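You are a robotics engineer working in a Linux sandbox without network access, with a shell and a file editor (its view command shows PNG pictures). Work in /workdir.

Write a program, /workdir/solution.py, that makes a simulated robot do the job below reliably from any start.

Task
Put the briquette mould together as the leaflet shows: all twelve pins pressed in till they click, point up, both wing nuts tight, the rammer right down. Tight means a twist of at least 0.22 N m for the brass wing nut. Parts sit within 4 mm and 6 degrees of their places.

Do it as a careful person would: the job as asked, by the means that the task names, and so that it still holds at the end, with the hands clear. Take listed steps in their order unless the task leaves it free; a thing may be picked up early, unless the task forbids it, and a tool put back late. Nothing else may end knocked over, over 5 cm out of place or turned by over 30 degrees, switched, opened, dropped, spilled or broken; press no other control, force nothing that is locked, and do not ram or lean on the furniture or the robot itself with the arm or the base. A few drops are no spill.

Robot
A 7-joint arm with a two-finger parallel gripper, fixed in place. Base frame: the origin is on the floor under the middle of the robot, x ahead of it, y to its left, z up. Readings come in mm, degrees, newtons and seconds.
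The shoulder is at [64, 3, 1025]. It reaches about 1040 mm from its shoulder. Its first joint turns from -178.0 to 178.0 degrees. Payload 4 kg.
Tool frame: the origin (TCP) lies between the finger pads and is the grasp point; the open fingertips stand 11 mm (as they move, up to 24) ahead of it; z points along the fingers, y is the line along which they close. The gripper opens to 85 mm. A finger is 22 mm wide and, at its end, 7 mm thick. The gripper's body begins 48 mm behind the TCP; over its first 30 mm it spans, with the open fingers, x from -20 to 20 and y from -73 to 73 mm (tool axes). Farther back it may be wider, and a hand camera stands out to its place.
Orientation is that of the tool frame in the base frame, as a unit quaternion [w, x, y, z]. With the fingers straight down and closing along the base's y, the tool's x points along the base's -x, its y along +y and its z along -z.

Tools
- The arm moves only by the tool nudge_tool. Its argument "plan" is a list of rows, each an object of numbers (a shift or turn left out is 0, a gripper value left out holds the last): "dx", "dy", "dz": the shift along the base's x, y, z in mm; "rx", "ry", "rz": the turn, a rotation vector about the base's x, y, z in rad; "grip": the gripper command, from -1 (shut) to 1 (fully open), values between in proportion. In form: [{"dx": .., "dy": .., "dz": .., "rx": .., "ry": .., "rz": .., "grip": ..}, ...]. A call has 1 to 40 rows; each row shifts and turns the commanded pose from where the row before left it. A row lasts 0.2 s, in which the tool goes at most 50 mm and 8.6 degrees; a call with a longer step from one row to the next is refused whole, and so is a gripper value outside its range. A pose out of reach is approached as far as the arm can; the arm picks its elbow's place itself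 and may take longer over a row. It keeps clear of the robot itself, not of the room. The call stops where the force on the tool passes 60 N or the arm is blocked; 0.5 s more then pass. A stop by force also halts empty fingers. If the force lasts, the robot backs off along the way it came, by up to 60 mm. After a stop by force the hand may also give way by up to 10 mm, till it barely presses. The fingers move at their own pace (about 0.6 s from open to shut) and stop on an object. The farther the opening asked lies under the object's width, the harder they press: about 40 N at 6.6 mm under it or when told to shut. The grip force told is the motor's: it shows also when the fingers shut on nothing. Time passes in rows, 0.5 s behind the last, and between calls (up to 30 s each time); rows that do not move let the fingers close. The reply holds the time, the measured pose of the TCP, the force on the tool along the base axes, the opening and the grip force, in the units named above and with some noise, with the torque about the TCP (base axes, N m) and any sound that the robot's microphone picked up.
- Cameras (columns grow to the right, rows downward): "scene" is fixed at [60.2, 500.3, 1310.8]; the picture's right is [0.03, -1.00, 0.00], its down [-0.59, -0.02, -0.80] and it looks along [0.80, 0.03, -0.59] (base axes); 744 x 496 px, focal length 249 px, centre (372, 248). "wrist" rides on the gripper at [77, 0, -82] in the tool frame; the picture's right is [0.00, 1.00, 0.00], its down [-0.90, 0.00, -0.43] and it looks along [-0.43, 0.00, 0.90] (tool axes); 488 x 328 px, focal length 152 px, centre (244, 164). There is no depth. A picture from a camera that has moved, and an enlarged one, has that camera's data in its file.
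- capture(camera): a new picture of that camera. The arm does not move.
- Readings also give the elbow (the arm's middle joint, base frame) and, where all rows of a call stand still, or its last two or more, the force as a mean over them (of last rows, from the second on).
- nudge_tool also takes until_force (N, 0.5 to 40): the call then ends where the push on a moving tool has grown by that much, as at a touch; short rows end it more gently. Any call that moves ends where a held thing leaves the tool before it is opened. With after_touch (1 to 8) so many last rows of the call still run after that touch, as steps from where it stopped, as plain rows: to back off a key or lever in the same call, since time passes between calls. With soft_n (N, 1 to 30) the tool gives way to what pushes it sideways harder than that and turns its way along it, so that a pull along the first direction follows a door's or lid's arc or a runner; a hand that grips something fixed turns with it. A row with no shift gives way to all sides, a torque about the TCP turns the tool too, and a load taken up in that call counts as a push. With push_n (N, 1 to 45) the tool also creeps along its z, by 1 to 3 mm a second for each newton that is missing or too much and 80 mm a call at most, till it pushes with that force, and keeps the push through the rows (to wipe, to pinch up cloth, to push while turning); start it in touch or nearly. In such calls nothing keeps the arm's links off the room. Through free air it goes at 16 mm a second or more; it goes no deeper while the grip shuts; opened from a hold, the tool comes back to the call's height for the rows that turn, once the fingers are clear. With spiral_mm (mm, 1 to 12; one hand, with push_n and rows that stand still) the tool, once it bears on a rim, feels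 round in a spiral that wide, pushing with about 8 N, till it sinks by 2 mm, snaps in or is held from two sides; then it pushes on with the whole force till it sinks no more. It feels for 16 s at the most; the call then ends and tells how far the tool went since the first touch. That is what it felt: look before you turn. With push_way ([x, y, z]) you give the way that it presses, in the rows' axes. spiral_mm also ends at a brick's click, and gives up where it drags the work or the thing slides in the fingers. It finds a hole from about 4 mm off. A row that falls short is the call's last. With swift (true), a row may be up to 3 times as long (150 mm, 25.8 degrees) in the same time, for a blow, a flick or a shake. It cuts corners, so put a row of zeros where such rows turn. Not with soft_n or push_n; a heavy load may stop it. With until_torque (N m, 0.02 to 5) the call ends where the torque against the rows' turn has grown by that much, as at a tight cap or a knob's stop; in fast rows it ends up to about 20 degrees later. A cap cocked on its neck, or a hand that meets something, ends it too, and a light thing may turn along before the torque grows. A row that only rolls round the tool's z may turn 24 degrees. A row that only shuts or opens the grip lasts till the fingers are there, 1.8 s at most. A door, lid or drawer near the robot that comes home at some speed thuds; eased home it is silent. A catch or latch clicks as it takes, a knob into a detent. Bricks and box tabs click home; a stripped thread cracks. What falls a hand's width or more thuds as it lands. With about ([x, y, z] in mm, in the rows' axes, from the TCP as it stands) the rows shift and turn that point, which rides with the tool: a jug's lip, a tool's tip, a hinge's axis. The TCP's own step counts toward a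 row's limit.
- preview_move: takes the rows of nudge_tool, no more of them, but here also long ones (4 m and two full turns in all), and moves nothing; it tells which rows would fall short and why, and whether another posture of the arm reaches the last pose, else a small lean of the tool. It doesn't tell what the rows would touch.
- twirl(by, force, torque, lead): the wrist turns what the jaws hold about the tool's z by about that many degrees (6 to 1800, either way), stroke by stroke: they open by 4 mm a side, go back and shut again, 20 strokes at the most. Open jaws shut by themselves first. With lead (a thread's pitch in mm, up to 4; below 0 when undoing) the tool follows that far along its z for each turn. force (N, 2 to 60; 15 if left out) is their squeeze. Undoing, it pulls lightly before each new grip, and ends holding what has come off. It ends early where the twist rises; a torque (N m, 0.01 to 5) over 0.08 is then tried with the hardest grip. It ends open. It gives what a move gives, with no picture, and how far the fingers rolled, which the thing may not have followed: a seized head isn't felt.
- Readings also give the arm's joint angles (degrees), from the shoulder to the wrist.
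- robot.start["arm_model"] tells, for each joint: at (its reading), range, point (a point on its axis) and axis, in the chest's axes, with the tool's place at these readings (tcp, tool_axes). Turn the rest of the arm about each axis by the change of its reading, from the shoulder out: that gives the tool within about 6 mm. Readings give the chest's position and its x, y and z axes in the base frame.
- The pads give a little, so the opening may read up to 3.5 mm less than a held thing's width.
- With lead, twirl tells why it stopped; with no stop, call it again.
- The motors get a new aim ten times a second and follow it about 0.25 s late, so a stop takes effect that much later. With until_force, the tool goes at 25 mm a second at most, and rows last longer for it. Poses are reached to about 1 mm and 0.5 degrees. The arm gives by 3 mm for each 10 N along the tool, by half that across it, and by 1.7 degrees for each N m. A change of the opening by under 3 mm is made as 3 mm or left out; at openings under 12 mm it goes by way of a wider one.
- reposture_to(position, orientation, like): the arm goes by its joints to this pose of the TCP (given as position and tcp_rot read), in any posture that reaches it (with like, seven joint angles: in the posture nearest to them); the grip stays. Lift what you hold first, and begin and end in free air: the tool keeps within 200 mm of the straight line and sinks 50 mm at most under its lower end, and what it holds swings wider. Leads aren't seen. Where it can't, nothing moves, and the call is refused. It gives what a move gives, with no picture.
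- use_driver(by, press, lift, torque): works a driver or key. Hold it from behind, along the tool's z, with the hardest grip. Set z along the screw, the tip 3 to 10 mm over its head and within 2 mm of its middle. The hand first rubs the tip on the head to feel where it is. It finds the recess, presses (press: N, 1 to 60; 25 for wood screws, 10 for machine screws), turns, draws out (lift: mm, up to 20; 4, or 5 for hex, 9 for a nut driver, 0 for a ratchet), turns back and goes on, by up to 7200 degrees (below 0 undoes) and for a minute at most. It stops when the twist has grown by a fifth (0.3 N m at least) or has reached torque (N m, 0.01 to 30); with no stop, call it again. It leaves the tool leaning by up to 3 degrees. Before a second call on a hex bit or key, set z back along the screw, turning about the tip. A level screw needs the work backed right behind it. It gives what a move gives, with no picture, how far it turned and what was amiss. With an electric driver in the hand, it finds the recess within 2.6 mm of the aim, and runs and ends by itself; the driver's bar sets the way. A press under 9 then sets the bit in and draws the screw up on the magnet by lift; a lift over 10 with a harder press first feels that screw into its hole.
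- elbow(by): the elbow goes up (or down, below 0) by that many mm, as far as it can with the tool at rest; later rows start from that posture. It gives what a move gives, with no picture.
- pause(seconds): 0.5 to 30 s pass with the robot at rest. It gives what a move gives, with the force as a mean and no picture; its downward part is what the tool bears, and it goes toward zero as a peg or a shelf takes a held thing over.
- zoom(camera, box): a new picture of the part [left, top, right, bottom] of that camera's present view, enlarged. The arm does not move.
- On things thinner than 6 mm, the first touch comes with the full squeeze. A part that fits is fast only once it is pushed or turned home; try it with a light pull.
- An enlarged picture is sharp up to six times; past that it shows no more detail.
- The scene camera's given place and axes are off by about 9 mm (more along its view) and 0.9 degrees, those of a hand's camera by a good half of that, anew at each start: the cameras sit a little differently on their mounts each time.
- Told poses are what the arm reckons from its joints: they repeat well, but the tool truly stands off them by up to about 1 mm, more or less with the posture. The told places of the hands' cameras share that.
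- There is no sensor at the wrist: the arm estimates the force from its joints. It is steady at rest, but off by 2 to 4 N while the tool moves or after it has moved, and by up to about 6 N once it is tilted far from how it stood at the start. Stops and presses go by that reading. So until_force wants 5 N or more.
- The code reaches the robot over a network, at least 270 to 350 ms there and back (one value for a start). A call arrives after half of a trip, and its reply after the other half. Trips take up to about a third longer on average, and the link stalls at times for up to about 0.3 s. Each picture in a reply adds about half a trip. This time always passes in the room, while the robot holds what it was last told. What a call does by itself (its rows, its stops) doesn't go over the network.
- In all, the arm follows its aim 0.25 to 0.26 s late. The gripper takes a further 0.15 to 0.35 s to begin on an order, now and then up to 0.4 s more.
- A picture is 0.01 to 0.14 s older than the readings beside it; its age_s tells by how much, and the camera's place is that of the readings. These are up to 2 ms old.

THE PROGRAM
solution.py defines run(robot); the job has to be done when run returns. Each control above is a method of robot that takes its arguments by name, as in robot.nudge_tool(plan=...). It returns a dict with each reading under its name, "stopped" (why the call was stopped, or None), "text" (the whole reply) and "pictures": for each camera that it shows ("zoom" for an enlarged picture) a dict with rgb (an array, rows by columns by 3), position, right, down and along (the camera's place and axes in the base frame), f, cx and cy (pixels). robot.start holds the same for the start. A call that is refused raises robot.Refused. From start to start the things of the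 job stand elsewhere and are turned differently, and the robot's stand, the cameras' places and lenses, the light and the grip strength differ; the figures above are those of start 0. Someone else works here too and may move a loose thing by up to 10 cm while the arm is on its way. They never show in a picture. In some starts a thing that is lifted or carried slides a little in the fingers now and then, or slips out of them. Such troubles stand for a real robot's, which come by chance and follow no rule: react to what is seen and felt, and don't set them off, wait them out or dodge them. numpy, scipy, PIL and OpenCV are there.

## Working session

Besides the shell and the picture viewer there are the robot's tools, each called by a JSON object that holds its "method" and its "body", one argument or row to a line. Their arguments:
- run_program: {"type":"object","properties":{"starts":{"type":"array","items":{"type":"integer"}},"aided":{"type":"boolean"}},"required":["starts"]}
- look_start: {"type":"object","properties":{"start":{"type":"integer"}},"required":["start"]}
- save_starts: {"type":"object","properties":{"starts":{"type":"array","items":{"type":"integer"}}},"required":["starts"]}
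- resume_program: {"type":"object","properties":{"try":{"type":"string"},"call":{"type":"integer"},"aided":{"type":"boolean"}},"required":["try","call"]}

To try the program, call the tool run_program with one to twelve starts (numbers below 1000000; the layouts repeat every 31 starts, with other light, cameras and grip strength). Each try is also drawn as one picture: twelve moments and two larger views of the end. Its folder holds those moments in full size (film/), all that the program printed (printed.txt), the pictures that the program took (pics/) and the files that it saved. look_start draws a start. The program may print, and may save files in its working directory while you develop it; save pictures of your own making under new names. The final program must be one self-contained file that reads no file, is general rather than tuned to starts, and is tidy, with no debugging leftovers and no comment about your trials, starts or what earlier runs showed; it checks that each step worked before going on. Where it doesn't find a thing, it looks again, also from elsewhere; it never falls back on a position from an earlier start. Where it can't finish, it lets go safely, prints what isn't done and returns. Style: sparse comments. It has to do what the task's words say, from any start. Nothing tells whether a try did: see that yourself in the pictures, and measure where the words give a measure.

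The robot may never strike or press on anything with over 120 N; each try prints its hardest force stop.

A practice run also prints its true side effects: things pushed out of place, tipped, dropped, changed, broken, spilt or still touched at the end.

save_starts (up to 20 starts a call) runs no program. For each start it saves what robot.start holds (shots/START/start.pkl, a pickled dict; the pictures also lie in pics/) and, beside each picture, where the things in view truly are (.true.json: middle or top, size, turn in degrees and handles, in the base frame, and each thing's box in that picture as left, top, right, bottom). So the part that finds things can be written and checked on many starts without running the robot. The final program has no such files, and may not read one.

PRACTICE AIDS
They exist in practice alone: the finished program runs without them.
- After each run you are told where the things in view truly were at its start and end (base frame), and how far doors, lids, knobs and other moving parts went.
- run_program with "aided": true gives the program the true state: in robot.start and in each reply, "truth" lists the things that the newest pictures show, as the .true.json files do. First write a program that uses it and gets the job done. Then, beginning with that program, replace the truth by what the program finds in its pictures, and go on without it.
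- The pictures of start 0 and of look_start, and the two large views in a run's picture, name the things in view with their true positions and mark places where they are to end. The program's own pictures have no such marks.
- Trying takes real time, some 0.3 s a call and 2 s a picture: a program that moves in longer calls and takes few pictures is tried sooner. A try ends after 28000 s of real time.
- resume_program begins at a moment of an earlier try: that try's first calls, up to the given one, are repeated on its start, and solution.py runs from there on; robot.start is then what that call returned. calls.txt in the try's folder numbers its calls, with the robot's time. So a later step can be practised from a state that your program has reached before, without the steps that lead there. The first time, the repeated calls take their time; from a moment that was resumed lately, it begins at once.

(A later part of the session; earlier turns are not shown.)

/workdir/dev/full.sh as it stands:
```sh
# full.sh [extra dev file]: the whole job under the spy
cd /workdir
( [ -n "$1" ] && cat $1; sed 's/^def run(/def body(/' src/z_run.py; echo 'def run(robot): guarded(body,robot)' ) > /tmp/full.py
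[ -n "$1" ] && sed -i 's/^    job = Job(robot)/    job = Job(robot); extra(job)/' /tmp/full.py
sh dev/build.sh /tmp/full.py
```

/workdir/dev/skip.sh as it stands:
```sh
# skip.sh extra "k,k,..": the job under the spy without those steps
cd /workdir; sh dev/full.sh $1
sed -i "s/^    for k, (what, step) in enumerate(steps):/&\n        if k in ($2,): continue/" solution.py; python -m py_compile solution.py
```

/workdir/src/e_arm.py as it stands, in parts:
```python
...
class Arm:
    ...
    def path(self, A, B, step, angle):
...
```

{"method": "run_program", "body": {
  "starts": [20,21,22,23,24,25,26,27,28,29,30]
}}

```text
start 20: the program ran to its end; ended at 1199 s after 544 calls; force stops 0; side effects: none; picture: runs/041_start20/film.png
truly, at the start (base frame, mm): briquette lifter middle [605.0, 62.0, 767.0], turned 119.0 degrees; mould barrel middle [848.0, 106.0, 784.0], turned -45.0 degrees; coal rammer middle [447.0, 526.0, 805.0], turned -45.0 degrees; core pin middle [251.0, 421.0, 789.0], turned -45.0 degrees; core pin middle [282.0, 390.0, 789.0], turned -45.0 degrees; core pin middle [313.0, 359.0, 789.0], turned -45.0 degrees; core pin middle [344.0, 328.0, 789.0], turned -45.0 degrees; core pin middle [286.0, 456.0, 789.0], turned -45.0 degrees; core pin middle [317.0, 425.0, 789.0], turned -45.0 degrees; core pin middle [348.0, 394.0, 789.0], turned -45.0 degrees; core pin middle [380.0, 363.0, 789.0], turned -45.0 degrees; core pin middle [322.0, 492.0, 789.0], turned -45.0 degrees; core pin middle [353.0, 460.0, 789.0], turned -45.0 degrees; core pin middle [384.0, 429.0, 789.0], turned -45.0 degrees; core pin middle [415.0, 398.0, 789.0], turned -45.0 degrees; brass wing nut middle [758.0, -98.0, 755.0], turned -31.0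 degrees
truly, at the end (base frame, mm): briquette lifter middle [502.0, 246.0, 787.0], turned 135.0 degrees; mould barrel middle [503.0, 247.0, 809.0], turned -46.0 degrees; coal rammer middle [502.0, 247.0, 830.0], turned -45.0 degrees; core pin middle [516.0, 214.0, 793.0], turned -48.0 degrees; core pin middle [516.0, 281.0, 793.0], turned -42.0 degrees; core pin middle [487.0, 247.0, 794.0], turned -45.0 degrees; core pin middle [517.0, 247.0, 794.0], turned -44.0 degrees; core pin middle [488.0, 214.0, 794.0], turned -41.0 degrees; core pin middle [536.0, 233.0, 793.0], turned -41.0 degrees; core pin middle [502.0, 232.0, 793.0], turned -45.0 degrees; core pin middle [502.0, 262.0, 794.0], turned -46.0 degrees; core pin middle [468.0, 233.0, 794.0], turned -50.0 degrees; core pin middle [469.0, 261.0, 793.0], turned -41.0 degrees; core pin middle [488.0, 281.0, 793.0], turned -48.0 degrees; core pin middle [536.0, 261.0, 794.0], turned -50.0 degrees; brass wing nut middle [559.0, 191.0, 858.0], turned -102.0 degrees
The mould is assembled.

start 21: the program ran to its end; ended at 1378 s after 605 calls; force stops 0; side effects: none; picture: runs/041_start21/film.png
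truly, at the start (base frame, mm): briquette lifter middle [513.0, 237.0, 767.0], turned -45.0 degrees; mould barrel middle [707.0, 248.0, 784.0], turned -45.0 degrees; coal rammer middle [259.0, 690.0, 805.0], turned 156.0 degrees; core pin middle [109.0, 562.0, 789.0], turned -45.0 degrees; core pin middle [141.0, 531.0, 789.0], turned -45.0 degrees; core pin middle [172.0, 500.0, 789.0], turned -45.0 degrees; core pin middle [203.0, 469.0, 789.0], turned -45.0 degrees; core pin middle [145.0, 598.0, 789.0], turned -45.0 degrees; core pin middle [176.0, 566.0, 789.0], turned -45.0 degrees; core pin middle [207.0, 535.0, 789.0], turned -45.0 degrees; core pin middle [238.0, 504.0, 789.0], turned -45.0 degrees; core pin middle [180.0, 633.0, 789.0], turned -45.0 degrees; core pin middle [211.0, 602.0, 789.0], turned -45.0 degrees; core pin middle [242.0, 571.0, 789.0], turned -45.0 degrees; core pin middle [273.0, 540.0, 789.0], turned -45.0 degrees; brass wing nut middle [631.0, 73.0, 755.0], turned 98.0 degrees
truly, at the end (base frame, mm): briquette lifter middle [361.0, 389.0, 787.0], turned 135.0 degrees; mould barrel middle [361.0, 389.0, 809.0], turned 136.0 degrees; coal rammer middle [360.0, 388.0, 830.0], turned 135.0 degrees; core pin middle [374.0, 355.0, 793.0], turned -49.0 degrees; core pin middle [374.0, 422.0, 794.0], turned -41.0 degrees; core pin middle [345.0, 389.0, 793.0], turned -45.0 degrees; core pin middle [376.0, 389.0, 793.0], turned -44.0 degrees; core pin middle [347.0, 355.0, 793.0], turned -41.0 degrees; core pin middle [347.0, 423.0, 793.0], turned -49.0 degrees; core pin middle [394.0, 403.0, 794.0], turned -48.0 degrees; core pin middle [360.0, 404.0, 793.0], turned -45.0 degrees; core pin middle [327.0, 375.0, 794.0], turned -50.0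 degrees; core pin middle [327.0, 403.0, 793.0], turned -42.0 degrees; core pin middle [394.0, 375.0, 793.0], turned -41.0 degrees; core pin middle [360.0, 374.0, 794.0], turned -45.0 degrees; brass wing nut middle [417.0, 332.0, 858.0], turned 113.0 degrees
The mould is assembled.

start 22: the program ran to its end; ended at 2600 s after 1195 calls; force stops 0; side effects: none; picture: runs/041_start22/film.png
truly, at the start (base frame, mm): briquette lifter middle [618.0, 130.0, 767.0], turned -58.0 degrees; mould barrel middle [849.0, 177.0, 784.0], turned -45.0 degrees; coal rammer middle [473.0, 573.0, 805.0], turned -66.0 degrees; core pin middle [251.0, 491.0, 789.0], turned -45.0 degrees; core pin middle [282.0, 460.0, 789.0], turned -45.0 degrees; core pin middle [313.0, 429.0, 789.0], turned -45.0 degrees; core pin middle [344.0, 398.0, 789.0], turned -45.0 degrees; core pin middle [286.0, 527.0, 789.0], turned -45.0 degrees; core pin middle [317.0, 496.0, 789.0], turned -45.0 degrees; core pin middle [349.0, 465.0, 789.0], turned -45.0 degrees; core pin middle [380.0, 433.0, 789.0], turned -45.0 degrees; core pin middle [322.0, 562.0, 789.0], turned -45.0 degrees; core pin middle [353.0, 531.0, 789.0], turned -45.0 degrees; core pin middle [384.0, 500.0, 789.0], turned -45.0 degrees; core pin middle [415.0, 469.0, 789.0], turned -45.0 degrees; brass wing nut middle [694.0, -21.0, 755.0], turned -69.0 degrees
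truly, at the end (base frame, mm): briquette lifter middle [502.0, 318.0, 787.0], turned -45.0 degrees; mould barrel middle [502.0, 317.0, 809.0], turned -46.0 degrees; coal rammer middle [502.0, 317.0, 830.0], turned -45.0 degrees; core pin middle [489.0, 352.0, 794.0], turned -46.0 degrees; core pin middle [536.0, 332.0, 794.0], turned -48.0 degrees; core pin middle [487.0, 318.0, 794.0], turned -45.0 degrees; core pin middle [518.0, 318.0, 794.0], turned -45.0 degrees; core pin middle [469.0, 332.0, 794.0], turned -43.0 degrees; core pin middle [536.0, 304.0, 794.0], turned -44.0 degrees; core pin middle [502.0, 303.0, 794.0], turned -45.0 degrees; core pin middle [503.0, 333.0, 794.0], turned -45.0 degrees; core pin middle [488.0, 284.0, 794.0], turned -41.0 degrees; core pin middle [516.0, 284.0, 794.0], turned -46.0 degrees; core pin middle [517.0, 352.0, 794.0], turned -44.0 degrees; core pin middle [469.0, 304.0, 794.0], turned 158.0 degrees; brass wing nut middle [446.0, 375.0, 858.0], turned -137.0 degrees
Trying again: the pin 0 slipped from the fingers.
Trying again: the pin 0 slipped from the fingers.
Trying again: the lifter does not go down.
Trying again: the nut 0 slipped from the fingers.
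The mould is assembled.

start 23: the program ran to its end; ended at 1611 s after 708 calls; force stops 0; side effects: none; picture: runs/041_start23/film.png
truly, at the start (base frame, mm): briquette lifter middle [725.0, 237.0, 767.0], turned -45.0 degrees; mould barrel middle [919.0, 247.0, 784.0], turned -45.0 degrees; coal rammer middle [566.0, 686.0, 805.0], turned 148.0 degrees; core pin middle [322.0, 562.0, 789.0], turned -45.0 degrees; core pin middle [353.0, 531.0, 789.0], turned -45.0 degrees; core pin middle [384.0, 500.0, 789.0], turned -45.0 degrees; core pin middle [415.0, 469.0, 789.0], turned -45.0 degrees; core pin middle [357.0, 598.0, 789.0], turned -45.0 degrees; core pin middle [388.0, 566.0, 789.0], turned -45.0 degrees; core pin middle [419.0, 535.0, 789.0], turned -45.0 degrees; core pin middle [450.0, 504.0, 789.0], turned -45.0 degrees; core pin middle [392.0, 633.0, 789.0], turned -45.0 degrees; core pin middle [424.0, 602.0, 789.0], turned -45.0 degrees; core pin middle [455.0, 571.0, 789.0], turned -45.0 degrees; core pin middle [486.0, 540.0, 789.0], turned -45.0 degrees; brass wing nut middle [756.0, 139.0, 755.0], turned 0.0 degrees
truly, at the end (base frame, mm): briquette lifter middle [572.0, 387.0, 787.0], turned -45.0 degrees; mould barrel middle [574.0, 388.0, 809.0], turned -46.0 degrees; coal rammer middle [573.0, 388.0, 830.0], turned 134.0 degrees; core pin middle [587.0, 355.0, 793.0], turned -49.0 degrees; core pin middle [587.0, 422.0, 793.0], turned -43.0 degrees; core pin middle [558.0, 388.0, 794.0], turned -45.0 degrees; core pin middle [588.0, 388.0, 794.0], turned -44.0 degrees; core pin middle [559.0, 355.0, 793.0], turned -40.0 degrees; core pin middle [559.0, 422.0, 794.0], turned -48.0 degrees; core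 pin middle [573.0, 373.0, 793.0], turned -46.0 degrees; core pin middle [573.0, 403.0, 793.0], turned -46.0 degrees; core pin middle [539.0, 402.0, 794.0], turned -126.0 degrees; core pin middle [606.0, 374.0, 793.0], turned -41.0 degrees; core pin middle [607.0, 402.0, 793.0], turned -48.0 degrees; brass wing nut middle [516.0, 445.0, 858.0], turned -104.0 degrees; brass wing nut middle [629.0, 332.0, 858.0], turned 89.0 degrees
Trying again: the pin 2 slipped from the fingers.
Trying again: the pin 7 slipped from the fingers.
Trying again: the rammer slipped from the fingers.
The mould is assembled.

start 24: the program ran to its end; ended at 1402 s after 607 calls; force stops 0; side effects: none; picture: runs/041_start24/film.png
truly, at the start (base frame, mm): briquette lifter middle [589.0, 193.0, 767.0], turned -64.0 degrees; mould barrel middle [875.0, 148.0, 784.0], turned 172.0 degrees; coal rammer middle [403.0, 607.0, 805.0], turned -44.0 degrees; core pin middle [215.0, 527.0, 789.0], turned -45.0 degrees; core pin middle [247.0, 496.0, 789.0], turned -45.0 degrees; core pin middle [278.0, 465.0, 789.0], turned -45.0 degrees; core pin middle [309.0, 434.0, 789.0], turned -45.0 degrees; core pin middle [251.0, 562.0, 789.0], turned -45.0 degrees; core pin middle [282.0, 531.0, 789.0], turned -45.0 degrees; core pin middle [313.0, 500.0, 789.0], turned -45.0 degrees; core pin middle [344.0, 469.0, 789.0], turned -45.0 degrees; core pin middle [286.0, 598.0, 789.0], turned -45.0 degrees; core pin middle [317.0, 567.0, 789.0], turned -45.0 degrees; core pin middle [348.0, 535.0, 789.0], turned -45.0 degrees; core pin middle [380.0, 504.0, 789.0], turned -45.0 degrees; brass wing nut middle [680.0, 42.0, 755.0], turned 116.0 degrees
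truly, at the end (base frame, mm): briquette lifter middle [467.0, 354.0, 787.0], turned -45.0 degrees; mould barrel middle [469.0, 354.0, 809.0], turned 134.0 degrees; coal rammer middle [468.0, 354.0, 830.0], turned -45.0 degrees; core pin middle [481.0, 320.0, 793.0], turned -49.0 degrees; core pin middle [482.0, 388.0, 793.0], turned -42.0 degrees; core pin middle [452.0, 354.0, 794.0], turned -45.0 degrees; core pin middle [483.0, 354.0, 793.0], turned -45.0 degrees; core pin middle [453.0, 320.0, 793.0], turned -42.0 degrees; core pin middle [454.0, 388.0, 793.0], turned -48.0 degrees; core pin middle [501.0, 368.0, 794.0], turned -49.0 degrees; core pin middle [467.0, 369.0, 793.0], turned -45.0 degrees; core pin middle [434.0, 340.0, 794.0], turned -49.0 degrees; core pin middle [434.0, 368.0, 794.0], turned -42.0 degrees; core pin middle [501.0, 340.0, 794.0], turned -43.0 degrees; core pin middle [467.0, 339.0, 793.0], turned -45.0 degrees; brass wing nut middle [524.0, 297.0, 858.0], turned 49.0 degrees
The mould is assembled.

start 25: the program ran to its end; ended at 1303 s after 585 calls; force stops 0; side effects: none; picture: runs/041_start25/film.png
truly, at the start (base frame, mm): briquette lifter middle [695.0, 133.0, 767.0], turned 69.0 degrees; mould barrel middle [919.0, 177.0, 784.0], turned -45.0 degrees; coal rammer middle [523.0, 607.0, 805.0], turned 130.0 degrees; core pin middle [322.0, 492.0, 789.0], turned -45.0 degrees; core pin middle [353.0, 460.0, 789.0], turned -45.0 degrees; core pin middle [384.0, 429.0, 789.0], turned -45.0 degrees; core pin middle [415.0, 398.0, 789.0], turned -45.0 degrees; core pin middle [357.0, 527.0, 789.0], turned -45.0 degrees; core pin middle [388.0, 496.0, 789.0], turned -45.0 degrees; core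 pin middle [419.0, 465.0, 789.0], turned -45.0 degrees; core pin middle [450.0, 434.0, 789.0], turned -45.0 degrees; core pin middle [392.0, 562.0, 789.0], turned -45.0 degrees; core pin middle [423.0, 531.0, 789.0], turned -45.0 degrees; core pin middle [454.0, 500.0, 789.0], turned -45.0 degrees; core pin middle [486.0, 469.0, 789.0], turned -45.0 degrees; brass wing nut middle [759.0, -17.0, 755.0], turned 50.0 degrees
truly, at the end (base frame, mm): briquette lifter middle [573.0, 318.0, 787.0], turned -45.0 degrees; mould barrel middle [573.0, 318.0, 809.0], turned -46.0 degrees; coal rammer middle [572.0, 318.0, 830.0], turned 135.0 degrees; core pin middle [587.0, 285.0, 793.0], turned -47.0 degrees; core pin middle [587.0, 352.0, 793.0], turned -44.0 degrees; core pin middle [558.0, 319.0, 793.0], turned -46.0 degrees; core pin middle [588.0, 318.0, 793.0], turned -45.0 degrees; core pin middle [559.0, 285.0, 794.0], turned -42.0 degrees; core pin middle [607.0, 304.0, 793.0], turned -42.0 degrees; core pin middle [573.0, 303.0, 793.0], turned -46.0 degrees; core pin middle [573.0, 334.0, 793.0], turned -45.0 degrees; core pin middle [539.0, 305.0, 794.0], turned -50.0 degrees; core pin middle [539.0, 333.0, 793.0], turned -42.0 degrees; core pin middle [559.0, 352.0, 793.0], turned -46.0 degrees; core pin middle [607.0, 332.0, 793.0], turned -49.0 degrees; brass wing nut middle [629.0, 262.0, 858.0], turned -103.0 degrees
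The mould is assembled.

start 26: the program ran to its end; ended at 1372 s after 616 calls; force stops 0; side effects: none; picture: runs/041_start26/film.png
truly, at the start (base frame, mm): briquette lifter middle [725.0, 237.0, 767.0], turned -45.0 degrees; mould barrel middle [950.0, 190.0, 784.0], turned -70.0 degrees; coal rammer middle [575.0, 687.0, 805.0], turned 41.0 degrees; core pin middle [322.0, 562.0, 789.0], turned -45.0 degrees; core pin middle [353.0, 531.0, 789.0], turned -45.0 degrees; core pin middle [384.0, 500.0, 789.0], turned -45.0 degrees; core pin middle [415.0, 469.0, 789.0], turned -45.0 degrees; core pin middle [357.0, 598.0, 789.0], turned -45.0 degrees; core pin middle [388.0, 567.0, 789.0], turned -45.0 degrees; core pin middle [419.0, 535.0, 789.0], turned -45.0 degrees; core pin middle [450.0, 504.0, 789.0], turned -45.0 degrees; core pin middle [392.0, 633.0, 789.0], turned -45.0 degrees; core pin middle [423.0, 602.0, 789.0], turned -45.0 degrees; core pin middle [454.0, 571.0, 789.0], turned -45.0 degrees; core pin middle [486.0, 540.0, 789.0], turned -45.0 degrees; brass wing nut middle [738.0, 42.0, 743.0], turned 59.0 degrees
truly, at the end (base frame, mm): briquette lifter middle [572.0, 388.0, 787.0], turned -45.0 degrees; mould barrel middle [573.0, 389.0, 809.0], turned -45.0 degrees; coal rammer middle [572.0, 388.0, 830.0], turned 45.0 degrees; core pin middle [586.0, 355.0, 793.0], turned -46.0 degrees; core pin middle [587.0, 422.0, 794.0], turned -45.0 degrees; core pin middle [588.0, 389.0, 793.0], turned -45.0 degrees; core pin middle [558.0, 355.0, 793.0], turned -43.0 degrees; core pin middle [606.0, 375.0, 793.0], turned -44.0 degrees; core pin middle [573.0, 374.0, 793.0], turned -45.0 degrees; core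 pin middle [573.0, 404.0, 794.0], turned -45.0 degrees; core pin middle [539.0, 403.0, 793.0], turned -127.0 degrees; core pin middle [559.0, 423.0, 793.0], turned -46.0 degrees; core pin middle [606.0, 403.0, 793.0], turned -46.0 degrees; brass wing nut middle [516.0, 446.0, 858.0], turned -126.0 degrees; brass wing nut middle [629.0, 332.0, 858.0], turned 75.0 degrees; briquette mould foot middle [573.0, 389.0, 803.0], turned -45.0 degrees
The mould is assembled.

start 27: the program ran to its end; ended at 1275 s after 575 calls; force stops 0; side effects: none; picture: runs/041_start27/film.png
truly, at the start (base frame, mm): briquette lifter middle [689.0, 273.0, 767.0], turned -45.0 degrees; mould barrel middle [952.0, 220.0, 784.0], turned 131.0 degrees; coal rammer middle [512.0, 668.0, 805.0], turned -148.0 degrees; core pin middle [286.0, 598.0, 789.0], turned -45.0 degrees; core pin middle [317.0, 567.0, 789.0], turned -45.0 degrees; core pin middle [348.0, 535.0, 789.0], turned -45.0 degrees; core pin middle [380.0, 504.0, 789.0], turned -45.0 degrees; core pin middle [321.0, 633.0, 789.0], turned -45.0 degrees; core pin middle [353.0, 602.0, 789.0], turned -45.0 degrees; core pin middle [384.0, 571.0, 789.0], turned -45.0 degrees; core pin middle [415.0, 540.0, 789.0], turned -45.0 degrees; core pin middle [357.0, 668.0, 789.0], turned -45.0 degrees; core pin middle [388.0, 637.0, 789.0], turned -45.0 degrees; core pin middle [419.0, 606.0, 789.0], turned -45.0 degrees; core pin middle [450.0, 575.0, 789.0], turned -45.0 degrees; brass wing nut middle [758.0, 102.0, 755.0], turned -155.0 degrees
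truly, at the end (base frame, mm): briquette lifter middle [538.0, 424.0, 787.0], turned -45.0 degrees; mould barrel middle [539.0, 424.0, 809.0], turned 134.0 degrees; coal rammer middle [537.0, 424.0, 830.0], turned -135.0 degrees; core pin middle [552.0, 391.0, 793.0], turned -49.0 degrees; core pin middle [552.0, 458.0, 794.0], turned -41.0 degrees; core pin middle [523.0, 424.0, 794.0], turned -45.0 degrees; core pin middle [553.0, 424.0, 793.0], turned -45.0 degrees; core pin middle [524.0, 391.0, 794.0], turned -40.0 degrees; core pin middle [524.0, 458.0, 793.0], turned -50.0 degrees; core pin middle [538.0, 409.0, 793.0], turned -45.0 degrees; core pin middle [538.0, 440.0, 793.0], turned -46.0 degrees; core pin middle [504.0, 410.0, 794.0], turned -85.0 degrees; core pin middle [504.0, 438.0, 793.0], turned -130.0 degrees; core pin middle [571.0, 410.0, 793.0], turned -127.0 degrees; core pin middle [571.0, 438.0, 793.0], turned 11.0 degrees; brass wing nut middle [481.0, 481.0, 858.0], turned -135.0 degrees
The mould is assembled.

start 28: the program ran to its end; ended at 1372 s after 601 calls; force stops 0; side effects: none; picture: runs/041_start28/film.png
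truly, at the start (base frame, mm): briquette lifter middle [732.0, 199.0, 767.0], turned 149.0 degrees; mould barrel middle [1013.0, 153.0, 784.0], turned -52.0 degrees; coal rammer middle [593.0, 619.0, 805.0], turned -27.0 degrees; core pin middle [357.0, 527.0, 789.0], turned -45.0 degrees; core pin middle [388.0, 496.0, 789.0], turned -45.0 degrees; core pin middle [419.0, 465.0, 789.0], turned -45.0 degrees; core pin middle [450.0, 434.0, 789.0], turned -45.0 degrees; core pin middle [392.0, 562.0, 789.0], turned -45.0 degrees; core pin middle [423.0, 531.0, 789.0], turned -45.0 degrees; core pin middle [454.0, 500.0, 789.0], turned -45.0 degrees; core pin middle [486.0, 469.0, 789.0], turned -45.0 degrees; core pin middle [428.0, 598.0, 789.0], turned -45.0 degrees; core pin middle [459.0, 567.0, 789.0], turned -45.0 degrees; core pin middle [490.0, 535.0, 789.0], turned -45.0 degrees; core pin middle [521.0, 504.0, 789.0], turned -45.0 degrees; brass wing nut middle [845.0, 22.0, 755.0], turned 169.0 degrees
truly, at the end (base frame, mm): briquette lifter middle [608.0, 353.0, 787.0], turned 134.0 degrees; mould barrel middle [610.0, 354.0, 809.0], turned -45.0 degrees; coal rammer middle [609.0, 353.0, 830.0], turned -46.0 degrees; core pin middle [622.0, 320.0, 793.0], turned -47.0 degrees; core pin middle [642.0, 367.0, 793.0], turned -47.0 degrees; core pin middle [593.0, 353.0, 794.0], turned -45.0 degrees; core pin middle [624.0, 353.0, 793.0], turned -45.0 degrees; core pin middle [594.0, 320.0, 793.0], turned -42.0 degrees; core pin middle [642.0, 339.0, 793.0], turned -43.0 degrees; core pin middle [608.0, 338.0, 793.0], turned -46.0 degrees; core pin middle [609.0, 369.0, 793.0], turned -45.0 degrees; core pin middle [575.0, 367.0, 793.0], turned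 -42.0 degrees; core pin middle [595.0, 387.0, 793.0], turned -47.0 degrees; core pin middle [623.0, 387.0, 793.0], turned -44.0 degrees; brass wing nut middle [665.0, 297.0, 858.0], turned 73.0 degrees; brass wing nut middle [552.0, 410.0, 858.0], turned 68.0 degrees
The mould is assembled.

start 29: the program ran to its end; ended at 1421 s after 634 calls; force stops 0; side effects: none; picture: runs/041_start29/film.png
truly, at the start (base frame, mm): briquette lifter middle [669.0, 183.0, 767.0], turned 129.0 degrees; mould barrel middle [964.0, 166.0, 784.0], turned -51.0 degrees; coal rammer middle [509.0, 586.0, 805.0], turned 72.0 degrees; core pin middle [286.0, 527.0, 789.0], turned -45.0 degrees; core pin middle [317.0, 496.0, 789.0], turned -45.0 degrees; core pin middle [348.0, 465.0, 789.0], turned -45.0 degrees; core pin middle [380.0, 434.0, 789.0], turned -45.0 degrees; core pin middle [322.0, 562.0, 789.0], turned -45.0 degrees; core pin middle [353.0, 531.0, 789.0], turned -45.0 degrees; core pin middle [384.0, 500.0, 789.0], turned -45.0 degrees; core pin middle [415.0, 469.0, 789.0], turned -45.0 degrees; core pin middle [357.0, 598.0, 789.0], turned -45.0 degrees; core pin middle [388.0, 567.0, 789.0], turned -45.0 degrees; core pin middle [419.0, 535.0, 789.0], turned -45.0 degrees; core pin middle [450.0, 504.0, 789.0], turned -45.0 degrees; brass wing nut middle [784.0, -4.0, 755.0], turned 30.0 degrees
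truly, at the end (base frame, mm): briquette lifter middle [537.0, 353.0, 787.0], turned 135.0 degrees; mould barrel middle [538.0, 353.0, 809.0], turned -46.0 degrees; coal rammer middle [536.0, 353.0, 830.0], turned 45.0 degrees; core pin middle [551.0, 320.0, 793.0], turned -46.0 degrees; core pin middle [551.0, 387.0, 793.0], turned -45.0 degrees; core pin middle [522.0, 353.0, 793.0], turned -45.0 degrees; core pin middle [552.0, 353.0, 793.0], turned -45.0 degrees; core pin middle [523.0, 320.0, 793.0], turned -43.0 degrees; core pin middle [523.0, 387.0, 793.0], turned -46.0 degrees; core pin middle [537.0, 338.0, 793.0], turned -45.0 degrees; core pin middle [537.0, 369.0, 793.0], turned -46.0 degrees; core pin middle [504.0, 340.0, 793.0], turned -47.0 degrees; core pin middle [504.0, 368.0, 793.0], turned -43.0 degrees; core pin middle [571.0, 339.0, 793.0], turned -42.0 degrees; core pin middle [571.0, 367.0, 793.0], turned -47.0 degrees; brass wing nut middle [481.0, 410.0, 858.0], turned 56.0 degrees
The mould is assembled.

start 30: the program ran to its end; ended at 1915 s after 842 calls; force stops 0; side effects: none; picture: runs/041_start30/film.png
truly, at the start (base frame, mm): briquette lifter middle [655.0, 154.0, 767.0], turned -62.0 degrees; mould barrel middle [923.0, 170.0, 784.0], turned -31.0 degrees; coal rammer middle [517.0, 609.0, 805.0], turned 51.0 degrees; core pin middle [286.0, 527.0, 789.0], turned -45.0 degrees; core pin middle [317.0, 496.0, 789.0], turned -45.0 degrees; core pin middle [348.0, 465.0, 789.0], turned -45.0 degrees; core pin middle [380.0, 434.0, 789.0], turned -45.0 degrees; core pin middle [322.0, 562.0, 789.0], turned -45.0 degrees; core pin middle [353.0, 531.0, 789.0], turned -45.0 degrees; core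 pin middle [384.0, 500.0, 789.0], turned -45.0 degrees; core pin middle [415.0, 469.0, 789.0], turned -45.0 degrees; core pin middle [357.0, 598.0, 789.0], turned -45.0 degrees; core pin middle [388.0, 567.0, 789.0], turned -45.0 degrees; core pin middle [419.0, 535.0, 789.0], turned -45.0 degrees; core pin middle [450.0, 504.0, 789.0], turned -45.0 degrees; brass wing nut middle [794.0, 41.0, 755.0], turned 132.0 degrees
truly, at the end (base frame, mm): briquette lifter middle [538.0, 354.0, 787.0], turned -45.0 degrees; mould barrel middle [538.0, 354.0, 809.0], turned -46.0 degrees; coal rammer middle [537.0, 353.0, 830.0], turned 45.0 degrees; core pin middle [552.0, 320.0, 794.0], turned -47.0 degrees; core pin middle [552.0, 387.0, 794.0], turned -43.0 degrees; core pin middle [523.0, 354.0, 794.0], turned -45.0 degrees; core pin middle [553.0, 354.0, 794.0], turned -45.0 degrees; core pin middle [524.0, 320.0, 794.0], turned -42.0 degrees; core pin middle [524.0, 387.0, 794.0], turned -46.0 degrees; core pin middle [538.0, 338.0, 794.0], turned -45.0 degrees; core pin middle [538.0, 369.0, 794.0], turned -45.0 degrees; core pin middle [504.0, 340.0, 794.0], turned -47.0 degrees; core pin middle [504.0, 368.0, 794.0], turned -42.0 degrees; core pin middle [572.0, 340.0, 794.0], turned -42.0 degrees; core pin middle [572.0, 368.0, 794.0], turned -47.0 degrees; brass wing nut middle [594.0, 297.0, 858.0], turned -105.0 degrees
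Trying again: the lifter does not go down.
Trying again: a wing nut does not take the thread.
Trying again: the nut 1 slipped from the fingers.
The mould is assembled.
```

```bash
cd /workdir; ls runs/041_start22; ls runs/041_start22/pics | tail -4; head -c 900 runs/041_start22/calls.txt; echo; tail -n 4 runs/041_start22/calls.txt | cut -c1-300; python - <<'EOF'
import cv2,glob,numpy as np
ims=[]
for s in range(20,31):
    im=cv2.imread(f'runs/041_start{s}/film.png')[600:1000,660:1260].copy()
    fs=sorted(glob.glob(f'runs/041_start{s}/pics/*.png')); 
    im=cv2.resize(cv2.imread(fs[-1]),(366,246),interpolation=cv2.INTER_AREA); cv2.putText(im,str(s),(4,22),0,0.8,(255,255,255),2); ims.append(im)
ims.append(ims[0]*0)
cv2.imwrite('/tmp/a.png',np.vstack([np.hstack(ims[i:i+4]) for i in (0,4,8)]))
EOF
```

```text
calls.txt
film
film.png
pics
printed.txt
solution.py
992_zoom.json
992_zoom.png
999_zoom.json
999_zoom.png
1 8.7 s reposture_to
2 10.6 s nudge_tool
3 10.9 s capture
4 16.9 s nudge_tool
5 17.2 s zoom
6 20.8 s nudge_tool
7 21.1 s zoom
8 24.5 s nudge_tool
9 24.8 s zoom
10 28.4 s nudge_tool
11 28.7 s zoom
12 30.8 s nudge_tool
13 31.1 s zoom
14 38.3 s nudge_tool
15 38.6 s zoom
16 43.0 s nudge_tool
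17 43.3 s zoom
18 44.6 s nudge_tool
19 47.4 s nudge_tool
20 49.0 s nudge_tool
21 51.6 s nudge_tool
22 52.0 s zoom
23 54.7 s nudge_tool
24 55.0 s zoom
25 57.8 s nudge_tool
26 58.1 s zoom
27 64.5 s nudge_tool
28 64.8 s zoom
29 67.6 s nudge_tool
30 67.9 s zoom
31 71.9 s nudge_tool
32 72.2 s zoom
33 77.1 s nudge_tool
34 77.4 s zoom
35 79.2 s nudge_tool
36 81.0 s nudge_tool
37 82.2 s nudge_tool
38 88.7 s nudge_tool
39 89.0 s zoom
40 90.8 s nudge_tool
41 93.8 s nudge_tool
42 95.7 s nudge_tool
43 97.3 s nudge_tool
44 98.8 s nudge_tool
45 103.4 s nudge_tool
46 103.7 s zoom
47 105.5 s nudge_tool
48 107.1 s nudge_
1192 2593.6 s nudge_tool
1193 2596.6 s nudge_tool
1194 2598.1 s nudge_tool
1195 2599.7 s nudge_tool
```

View /tmp/a.png

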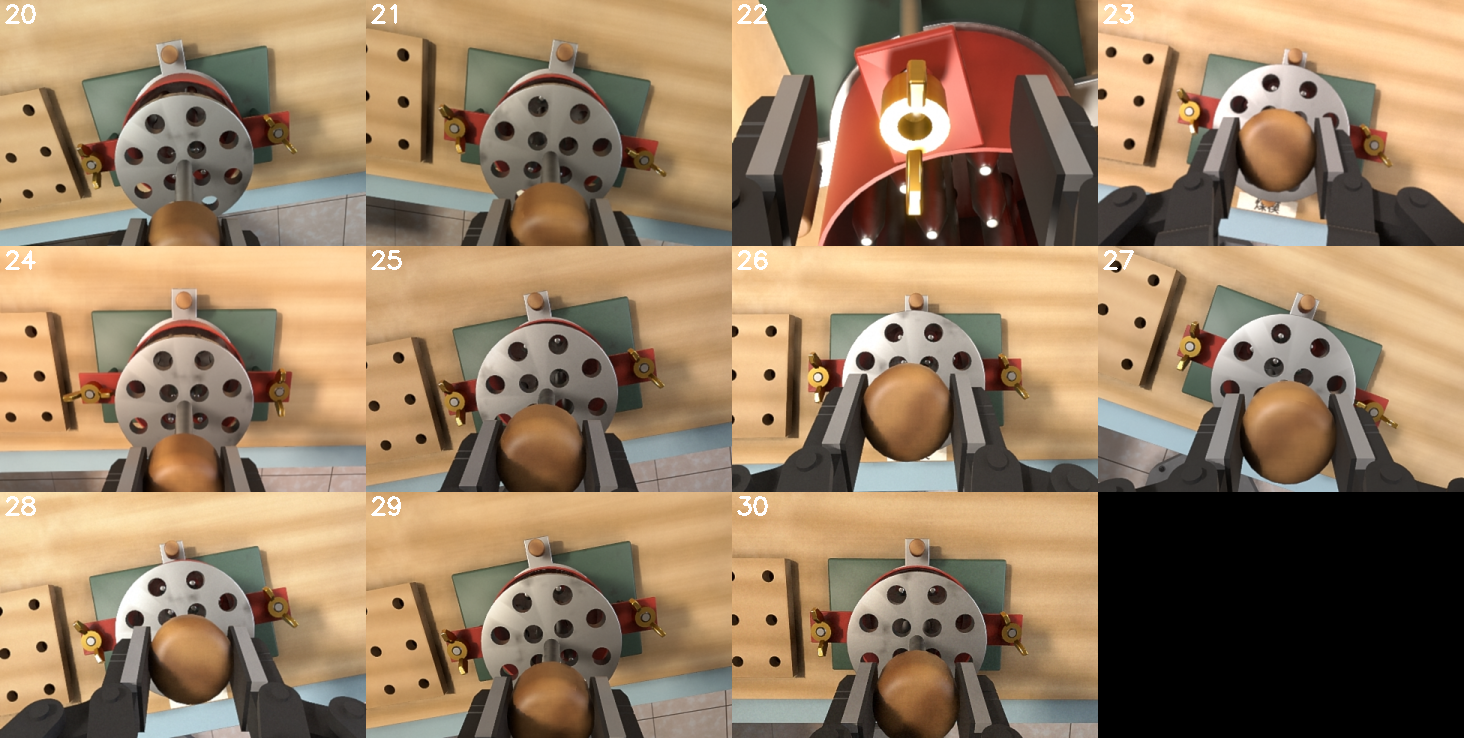

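```bash
cd /workdir; cat > /tmp/sheet.py <<'EOF'
import cv2,glob,sys,numpy as np,os
def sheet(run,lo,hi,cols=8,w=200,out='/tmp/a.png',every=1):
    fs=sorted((int(os.path.basename(f).split('_')[0]),f) for f in glob.glob(f'runs/{run}/pics/*.png'))
    fs=[f for f in fs if lo<=f[0]<=hi][::every]; h=w*2//3; ims=[]
    for n,f in fs:
        im=cv2.resize(cv2.imread(f),(w,h),interpolation=cv2.INTER_AREA); cv2.putText(im,str(n),(3,14),0,0.5,(255,0,0),2); ims.append(im)
    ims+=[ims[0]*0]*(-len(ims)%cols)
    cv2.imwrite(out,np.vstack([np.hstack(ims[i:i+cols]) for i in range(0,len(ims),cols)])); print(len(fs))
if __name__=='__main__': sheet(sys.argv[1],*map(int,sys.argv[2:]))
EOF
python /tmp/sheet.py 041_start30 170 330 9 170
```

```text
37
```

View /tmp/a.png

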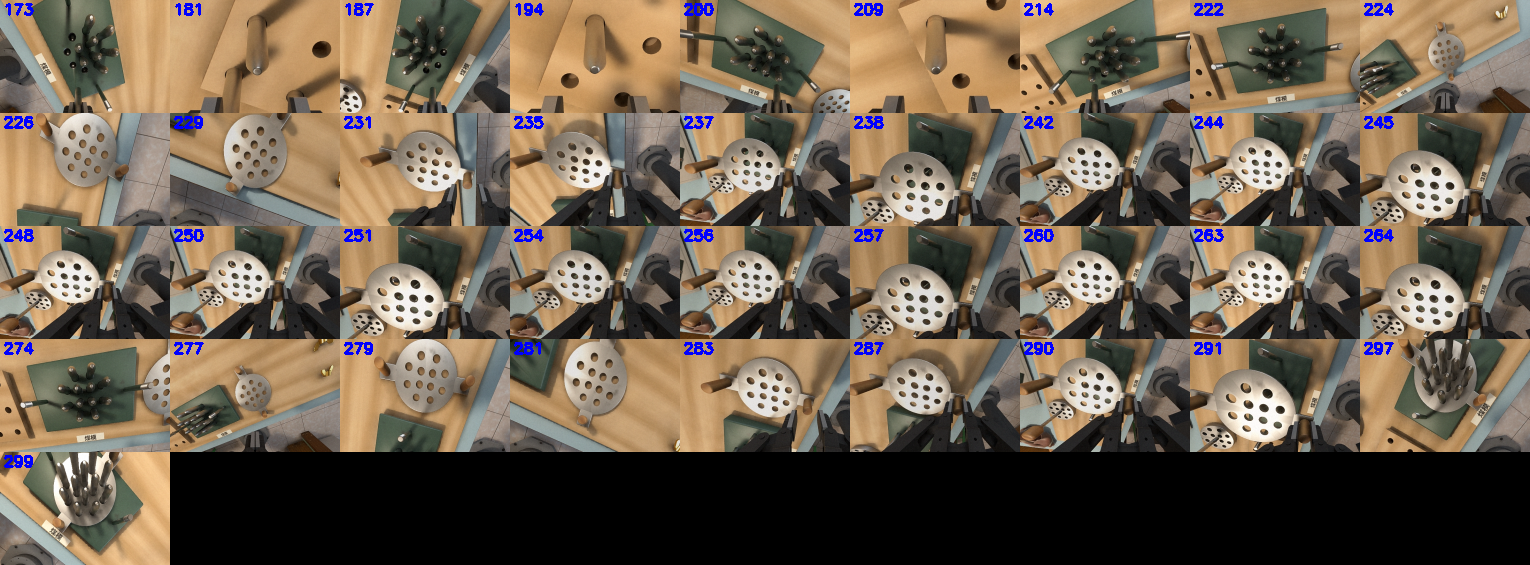

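View /workdir/runs/041_start22/film.png

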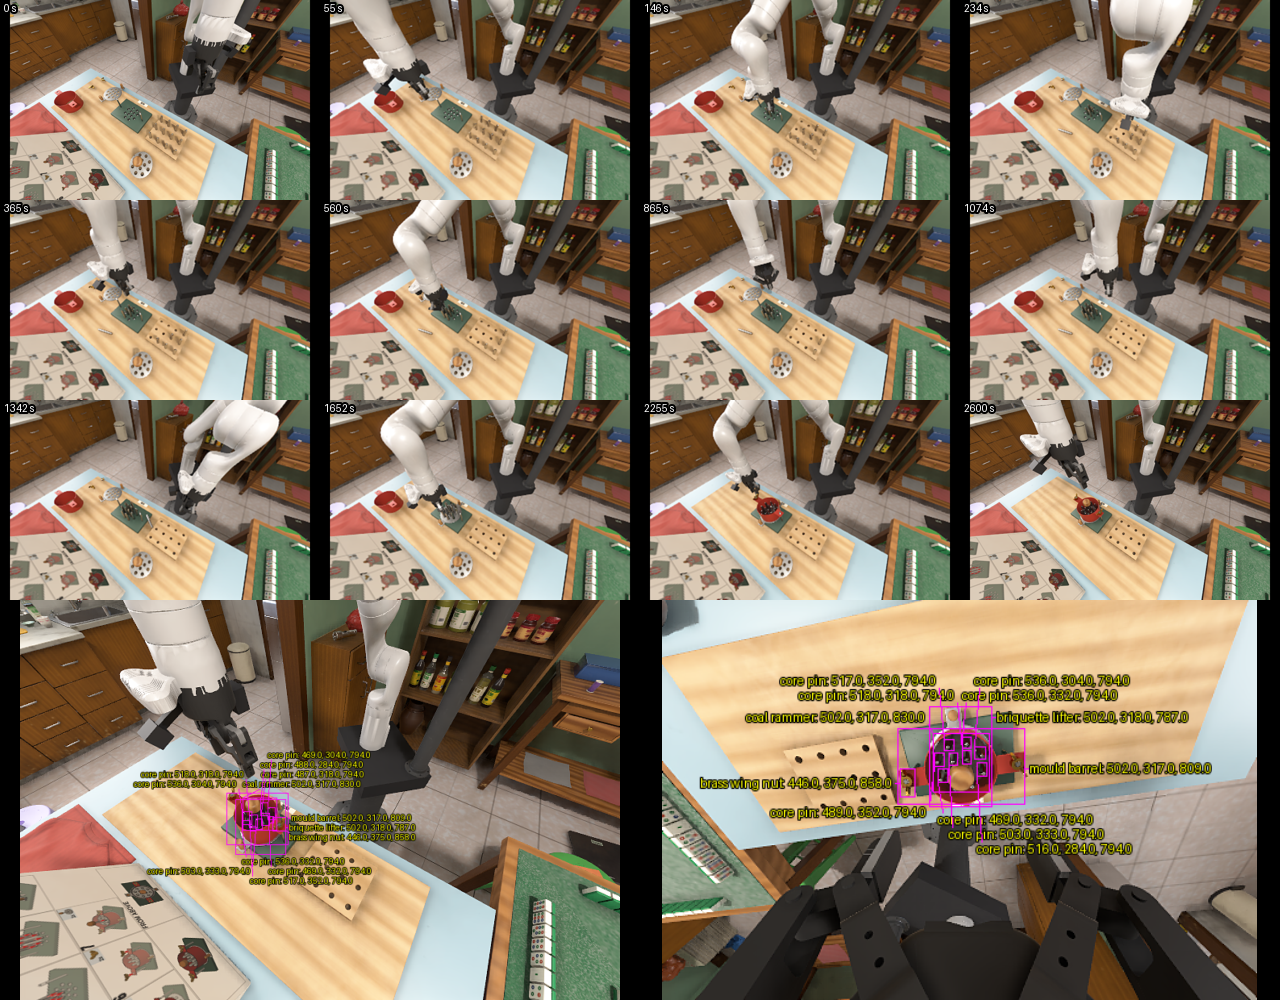

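```bash
cd /workdir; echo 'def extra(j): pass' > /tmp/x0.py; sh dev/skip.sh /tmp/x0.py 6,7,8,9,10,11,12,13,14
```

```text
2422 solution.py
```

{"method": "run_program", "body": {
  "starts": [30,53],
  "aided": true
}}

```text
start 30: the program ran to its end; ended at 428 s after 208 calls; force stops 0; side effects: none; picture: runs/042_start30/film.png
truly, at the start (base frame, mm): briquette lifter middle [655.0, 154.0, 767.0], turned -62.0 degrees; mould barrel middle [923.0, 170.0, 784.0], turned -31.0 degrees; coal rammer middle [517.0, 609.0, 805.0], turned 51.0 degrees; core pin middle [286.0, 527.0, 789.0], turned -45.0 degrees; core pin middle [317.0, 496.0, 789.0], turned -45.0 degrees; core pin middle [348.0, 465.0, 789.0], turned -45.0 degrees; core pin middle [380.0, 434.0, 789.0], turned -45.0 degrees; core pin middle [322.0, 562.0, 789.0], turned -45.0 degrees; core pin middle [353.0, 531.0, 789.0], turned -45.0 degrees; core pin middle [384.0, 500.0, 789.0], turned -45.0 degrees; core pin middle [415.0, 469.0, 789.0], turned -45.0 degrees; core pin middle [357.0, 598.0, 789.0], turned -45.0 degrees; core pin middle [388.0, 567.0, 789.0], turned -45.0 degrees; core pin middle [419.0, 535.0, 789.0], turned -45.0 degrees; core pin middle [450.0, 504.0, 789.0], turned -45.0 degrees; brass wing nut middle [794.0, 41.0, 755.0], turned 132.0 degrees
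truly, at the end (base frame, mm): briquette lifter middle [537.0, 354.0, 787.0], turned -45.0 degrees; mould barrel middle [923.0, 170.0, 784.0], turned -31.0 degrees; coal rammer middle [517.0, 609.0, 805.0], turned 51.0 degrees; core pin middle [551.0, 320.0, 793.0], turned -47.0 degrees; core pin middle [551.0, 387.0, 794.0], turned -43.0 degrees; core pin middle [522.0, 354.0, 794.0], turned -45.0 degrees; core pin middle [553.0, 354.0, 794.0], turned -44.0 degrees; core pin middle [524.0, 320.0, 794.0], turned -42.0 degrees; core pin middle [524.0, 387.0, 794.0], turned -48.0 degrees; core pin middle [538.0, 339.0, 794.0], turned -45.0 degrees; core pin middle [537.0, 369.0, 793.0], turned -46.0 degrees; core pin middle [504.0, 340.0, 794.0], turned -48.0 degrees; core pin middle [504.0, 368.0, 794.0], turned -42.0 degrees; core pin middle [571.0, 340.0, 793.0], turned -42.0 degrees; core pin middle [571.0, 368.0, 794.0], turned -46.0 degrees; brass wing nut middle [796.0, 39.0, 755.0], turned 132.0 degrees
The mould is assembled.

start 53: the program ran to its end; ended at 515 s after 245 calls; force stops 0; side effects: none; picture: runs/042_start53/film.png
truly, at the start (base frame, mm): briquette lifter middle [618.0, 130.0, 767.0], turned -58.0 degrees; mould barrel middle [848.0, 177.0, 784.0], turned -45.0 degrees; coal rammer middle [473.0, 574.0, 805.0], turned -66.0 degrees; core pin middle [251.0, 492.0, 789.0], turned -45.0 degrees; core pin middle [282.0, 460.0, 789.0], turned -45.0 degrees; core pin middle [313.0, 429.0, 789.0], turned -45.0 degrees; core pin middle [344.0, 398.0, 789.0], turned -45.0 degrees; core pin middle [286.0, 527.0, 789.0], turned -45.0 degrees; core pin middle [317.0, 496.0, 789.0], turned -45.0 degrees; core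 pin middle [348.0, 465.0, 789.0], turned -45.0 degrees; core pin middle [380.0, 434.0, 789.0], turned -45.0 degrees; core pin middle [322.0, 562.0, 789.0], turned -45.0 degrees; core pin middle [353.0, 531.0, 789.0], turned -45.0 degrees; core pin middle [384.0, 500.0, 789.0], turned -45.0 degrees; core pin middle [415.0, 469.0, 789.0], turned -45.0 degrees; brass wing nut middle [694.0, -20.0, 755.0], turned -69.0 degrees
truly, at the end (base frame, mm): briquette lifter middle [501.0, 318.0, 787.0], turned -45.0 degrees; mould barrel middle [848.0, 177.0, 784.0], turned -45.0 degrees; coal rammer middle [473.0, 574.0, 805.0], turned -66.0 degrees; core pin middle [516.0, 285.0, 793.0], turned -46.0 degrees; core pin middle [516.0, 352.0, 794.0], turned -41.0 degrees; core pin middle [487.0, 318.0, 794.0], turned -45.0 degrees; core pin middle [517.0, 318.0, 793.0], turned -44.0 degrees; core pin middle [488.0, 285.0, 794.0], turned -42.0 degrees; core pin middle [488.0, 352.0, 794.0], turned -47.0 degrees; core pin middle [502.0, 303.0, 794.0], turned -45.0 degrees; core pin middle [502.0, 334.0, 793.0], turned -45.0 degrees; core pin middle [469.0, 305.0, 794.0], turned -49.0 degrees; core pin middle [469.0, 333.0, 794.0], turned -42.0 degrees; core pin middle [536.0, 305.0, 794.0], turned -43.0 degrees; core pin middle [536.0, 332.0, 794.0], turned -50.0 degrees; brass wing nut middle [695.0, -23.0, 755.0], turned -69.0 degrees
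Trying again: the pin 1 slipped from the fingers.
Trying again: the pin 4 slipped from the fingers.
The mould is assembled.
```

```bash
cd /workdir; for s in 30 53; do sed -n '/checkpoint 4/,$p' runs/042_start$s/notes.txt | cut -c1-190; done; sed -n 229,297p runs/041_start30/calls.txt | tr '\n' ';' | sed 's/nudge_tool/n/g; s/ s / /g'; python /tmp/sheet.py 041_start30 231 251 4 380
```

```text
[182 379] == checkpoint 4
[184 381] base [-0.  -0.1  0. ] 1.0
[190 391] locate lifter [655.3 152.8 746.4] y120.0 l0.0 [655.9 153.4 746.3] y117.8 l0.0 0.88 [([655.0, 154.0, 767.0], -62.0, 0)]
[190 391] grasp [ 0.  74.3 38.6] -165.0 0.0
[192 397] check lifter [-0.1 -0.1 -0.  -0.   0.   0.1] 0.85
[194 402] take lifter [-0.5  0.3  0.2  0.1 -0.1  0.1] tilt 0.0 width 15 15.9 [0.9, -0.4, 1.5] [([655.0, 154.0, 767.0], -62.0, 0)]
[196 403] held lifter [-0.2 -0.   0.3 -0.1 -0.1  0.2] 0.87 [655.  153.6 768.1] y118.0 l0.4 [([655.0, 154.0, 788.0], -62.0, 0)]
[198 409] held lifter [ 0.  -0.  -0.3  0.   0.1 -0.1] 0.86 [538.3 352.8 856.5] y134.9 l0.3 [([538.0, 353.0, 877.0], -45.0, 0)]
[199 409] base [-0.2 -0.   0.1] 0.93
[201 415] slip on lifter 10 0.08 [0.3, -1.5, -1.9] [([537.0, 353.0, 796.0], -45.0, 2)]
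[207 426] seat lifter [ 0.1  0.3  0.5 -0.   0.  -0.1] 0.64 [([537.0, 354.0, 787.0], -45.0, 0)]
[207 426] == checkpoint 5
[219 463] == checkpoint 4
[221 465] base [-0.1 -0.   0. ] 1.0
[227 476] locate lifter [619.9 131.1 746.8] y120.0 l0.0 [618.9 131.4 746.5] y121.8 l0.0 0.88 [([618.0, 130.0, 767.0], -58.0, 0)]
[227 476] grasp [-0.  74.3 38.6] -165.0 0.0
[229 482] check lifter [-0.2 -0.1 -0.  -0.   0.   0.1] 0.86
[231 487] take lifter [ 0.3 -0.8  0.3  0.3  0.  -0.1] tilt 0.0 width 15 15.9 [0.8, 0.4, -0.9] [([618.0, 130.0, 767.0], -58.0, 0)]
[233 489] held lifter [-0.1 -0.4 -0.  -0.2  0.2  0.1] 0.82 [617.8 131.4 768.2] y122.0 l0.1 [([617.0, 130.0, 789.0], -58.0, 0)]
[235 495] held lifter [-0.1 -0.1 -0.1  0.   0.   0. ] 0.87 [502.2 319.4 856.3] y135.2 l0.2 [([502.0, 318.0, 877.0], -45.0, 0)]
[236 495] base [-0.2 -0.4  0. ] 0.96
[238 501] slip on lifter 10 -0.56 [1.9, 0.6, -3.1] [([502.0, 318.0, 797.0], -45.0, 0)]
[244 512] seat lifter [ 0.2  0.4 -0.5  0.   0.   0. ] 0.65 [([501.0, 318.0, 787.0], -45.0, 0)]
[244 512] == checkpoint 5
229 450.7 n;230 452.4 n;231 453.9 n;232 455.3 n;233 458.7 n;234 459.0 zoom;235 461.4 n;236 461.7 zoom;237 464.8 n;238 465.1 zoom;239 469.2 n;240 469.5 zoom;241 474.5 n;242 474.8 zoom;243 477.5 n;244 479.1 n;245 480.8 n;246 481.0 zoom;247 486.4 n;248 486.7 zoom;249 487.2 zoom;250 488.5 n;251 492.7 n;252 494.3 n;253 496.5 n;254 498.7 n;255 498.9 zoom;256 503.1 n;257 503.4 zoom;258 508.2 n;259 510.8 n;260 513.1 n;261 514.5 n;262 518.8 n;263 521.3 n;264 523.5 n;265 525.0 n;266 529.2 n;267 531.7 n;268 534.0 n;269 535.4 n;270 539.6 n;271 542.1 n;272 544.2 n;273 545.7 n;274 550.5 n;275 553.0 n;276 555.3 n;277 556.7 n;278 559.7 n;279 562.4 n;280 564.7 n;281 566.1 n;282 569.1 n;283 571.8 n;284 574.1 n;285 575.5 n;286 578.5 n;287 581.1 n;288 583.4 n;289 584.7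 n;290 590.1 n;291 592.6 n;292 594.8 n;293 596.2 n;294 599.2 n;295 601.7 n;296 603.9 n;297 605.3 n;10
```

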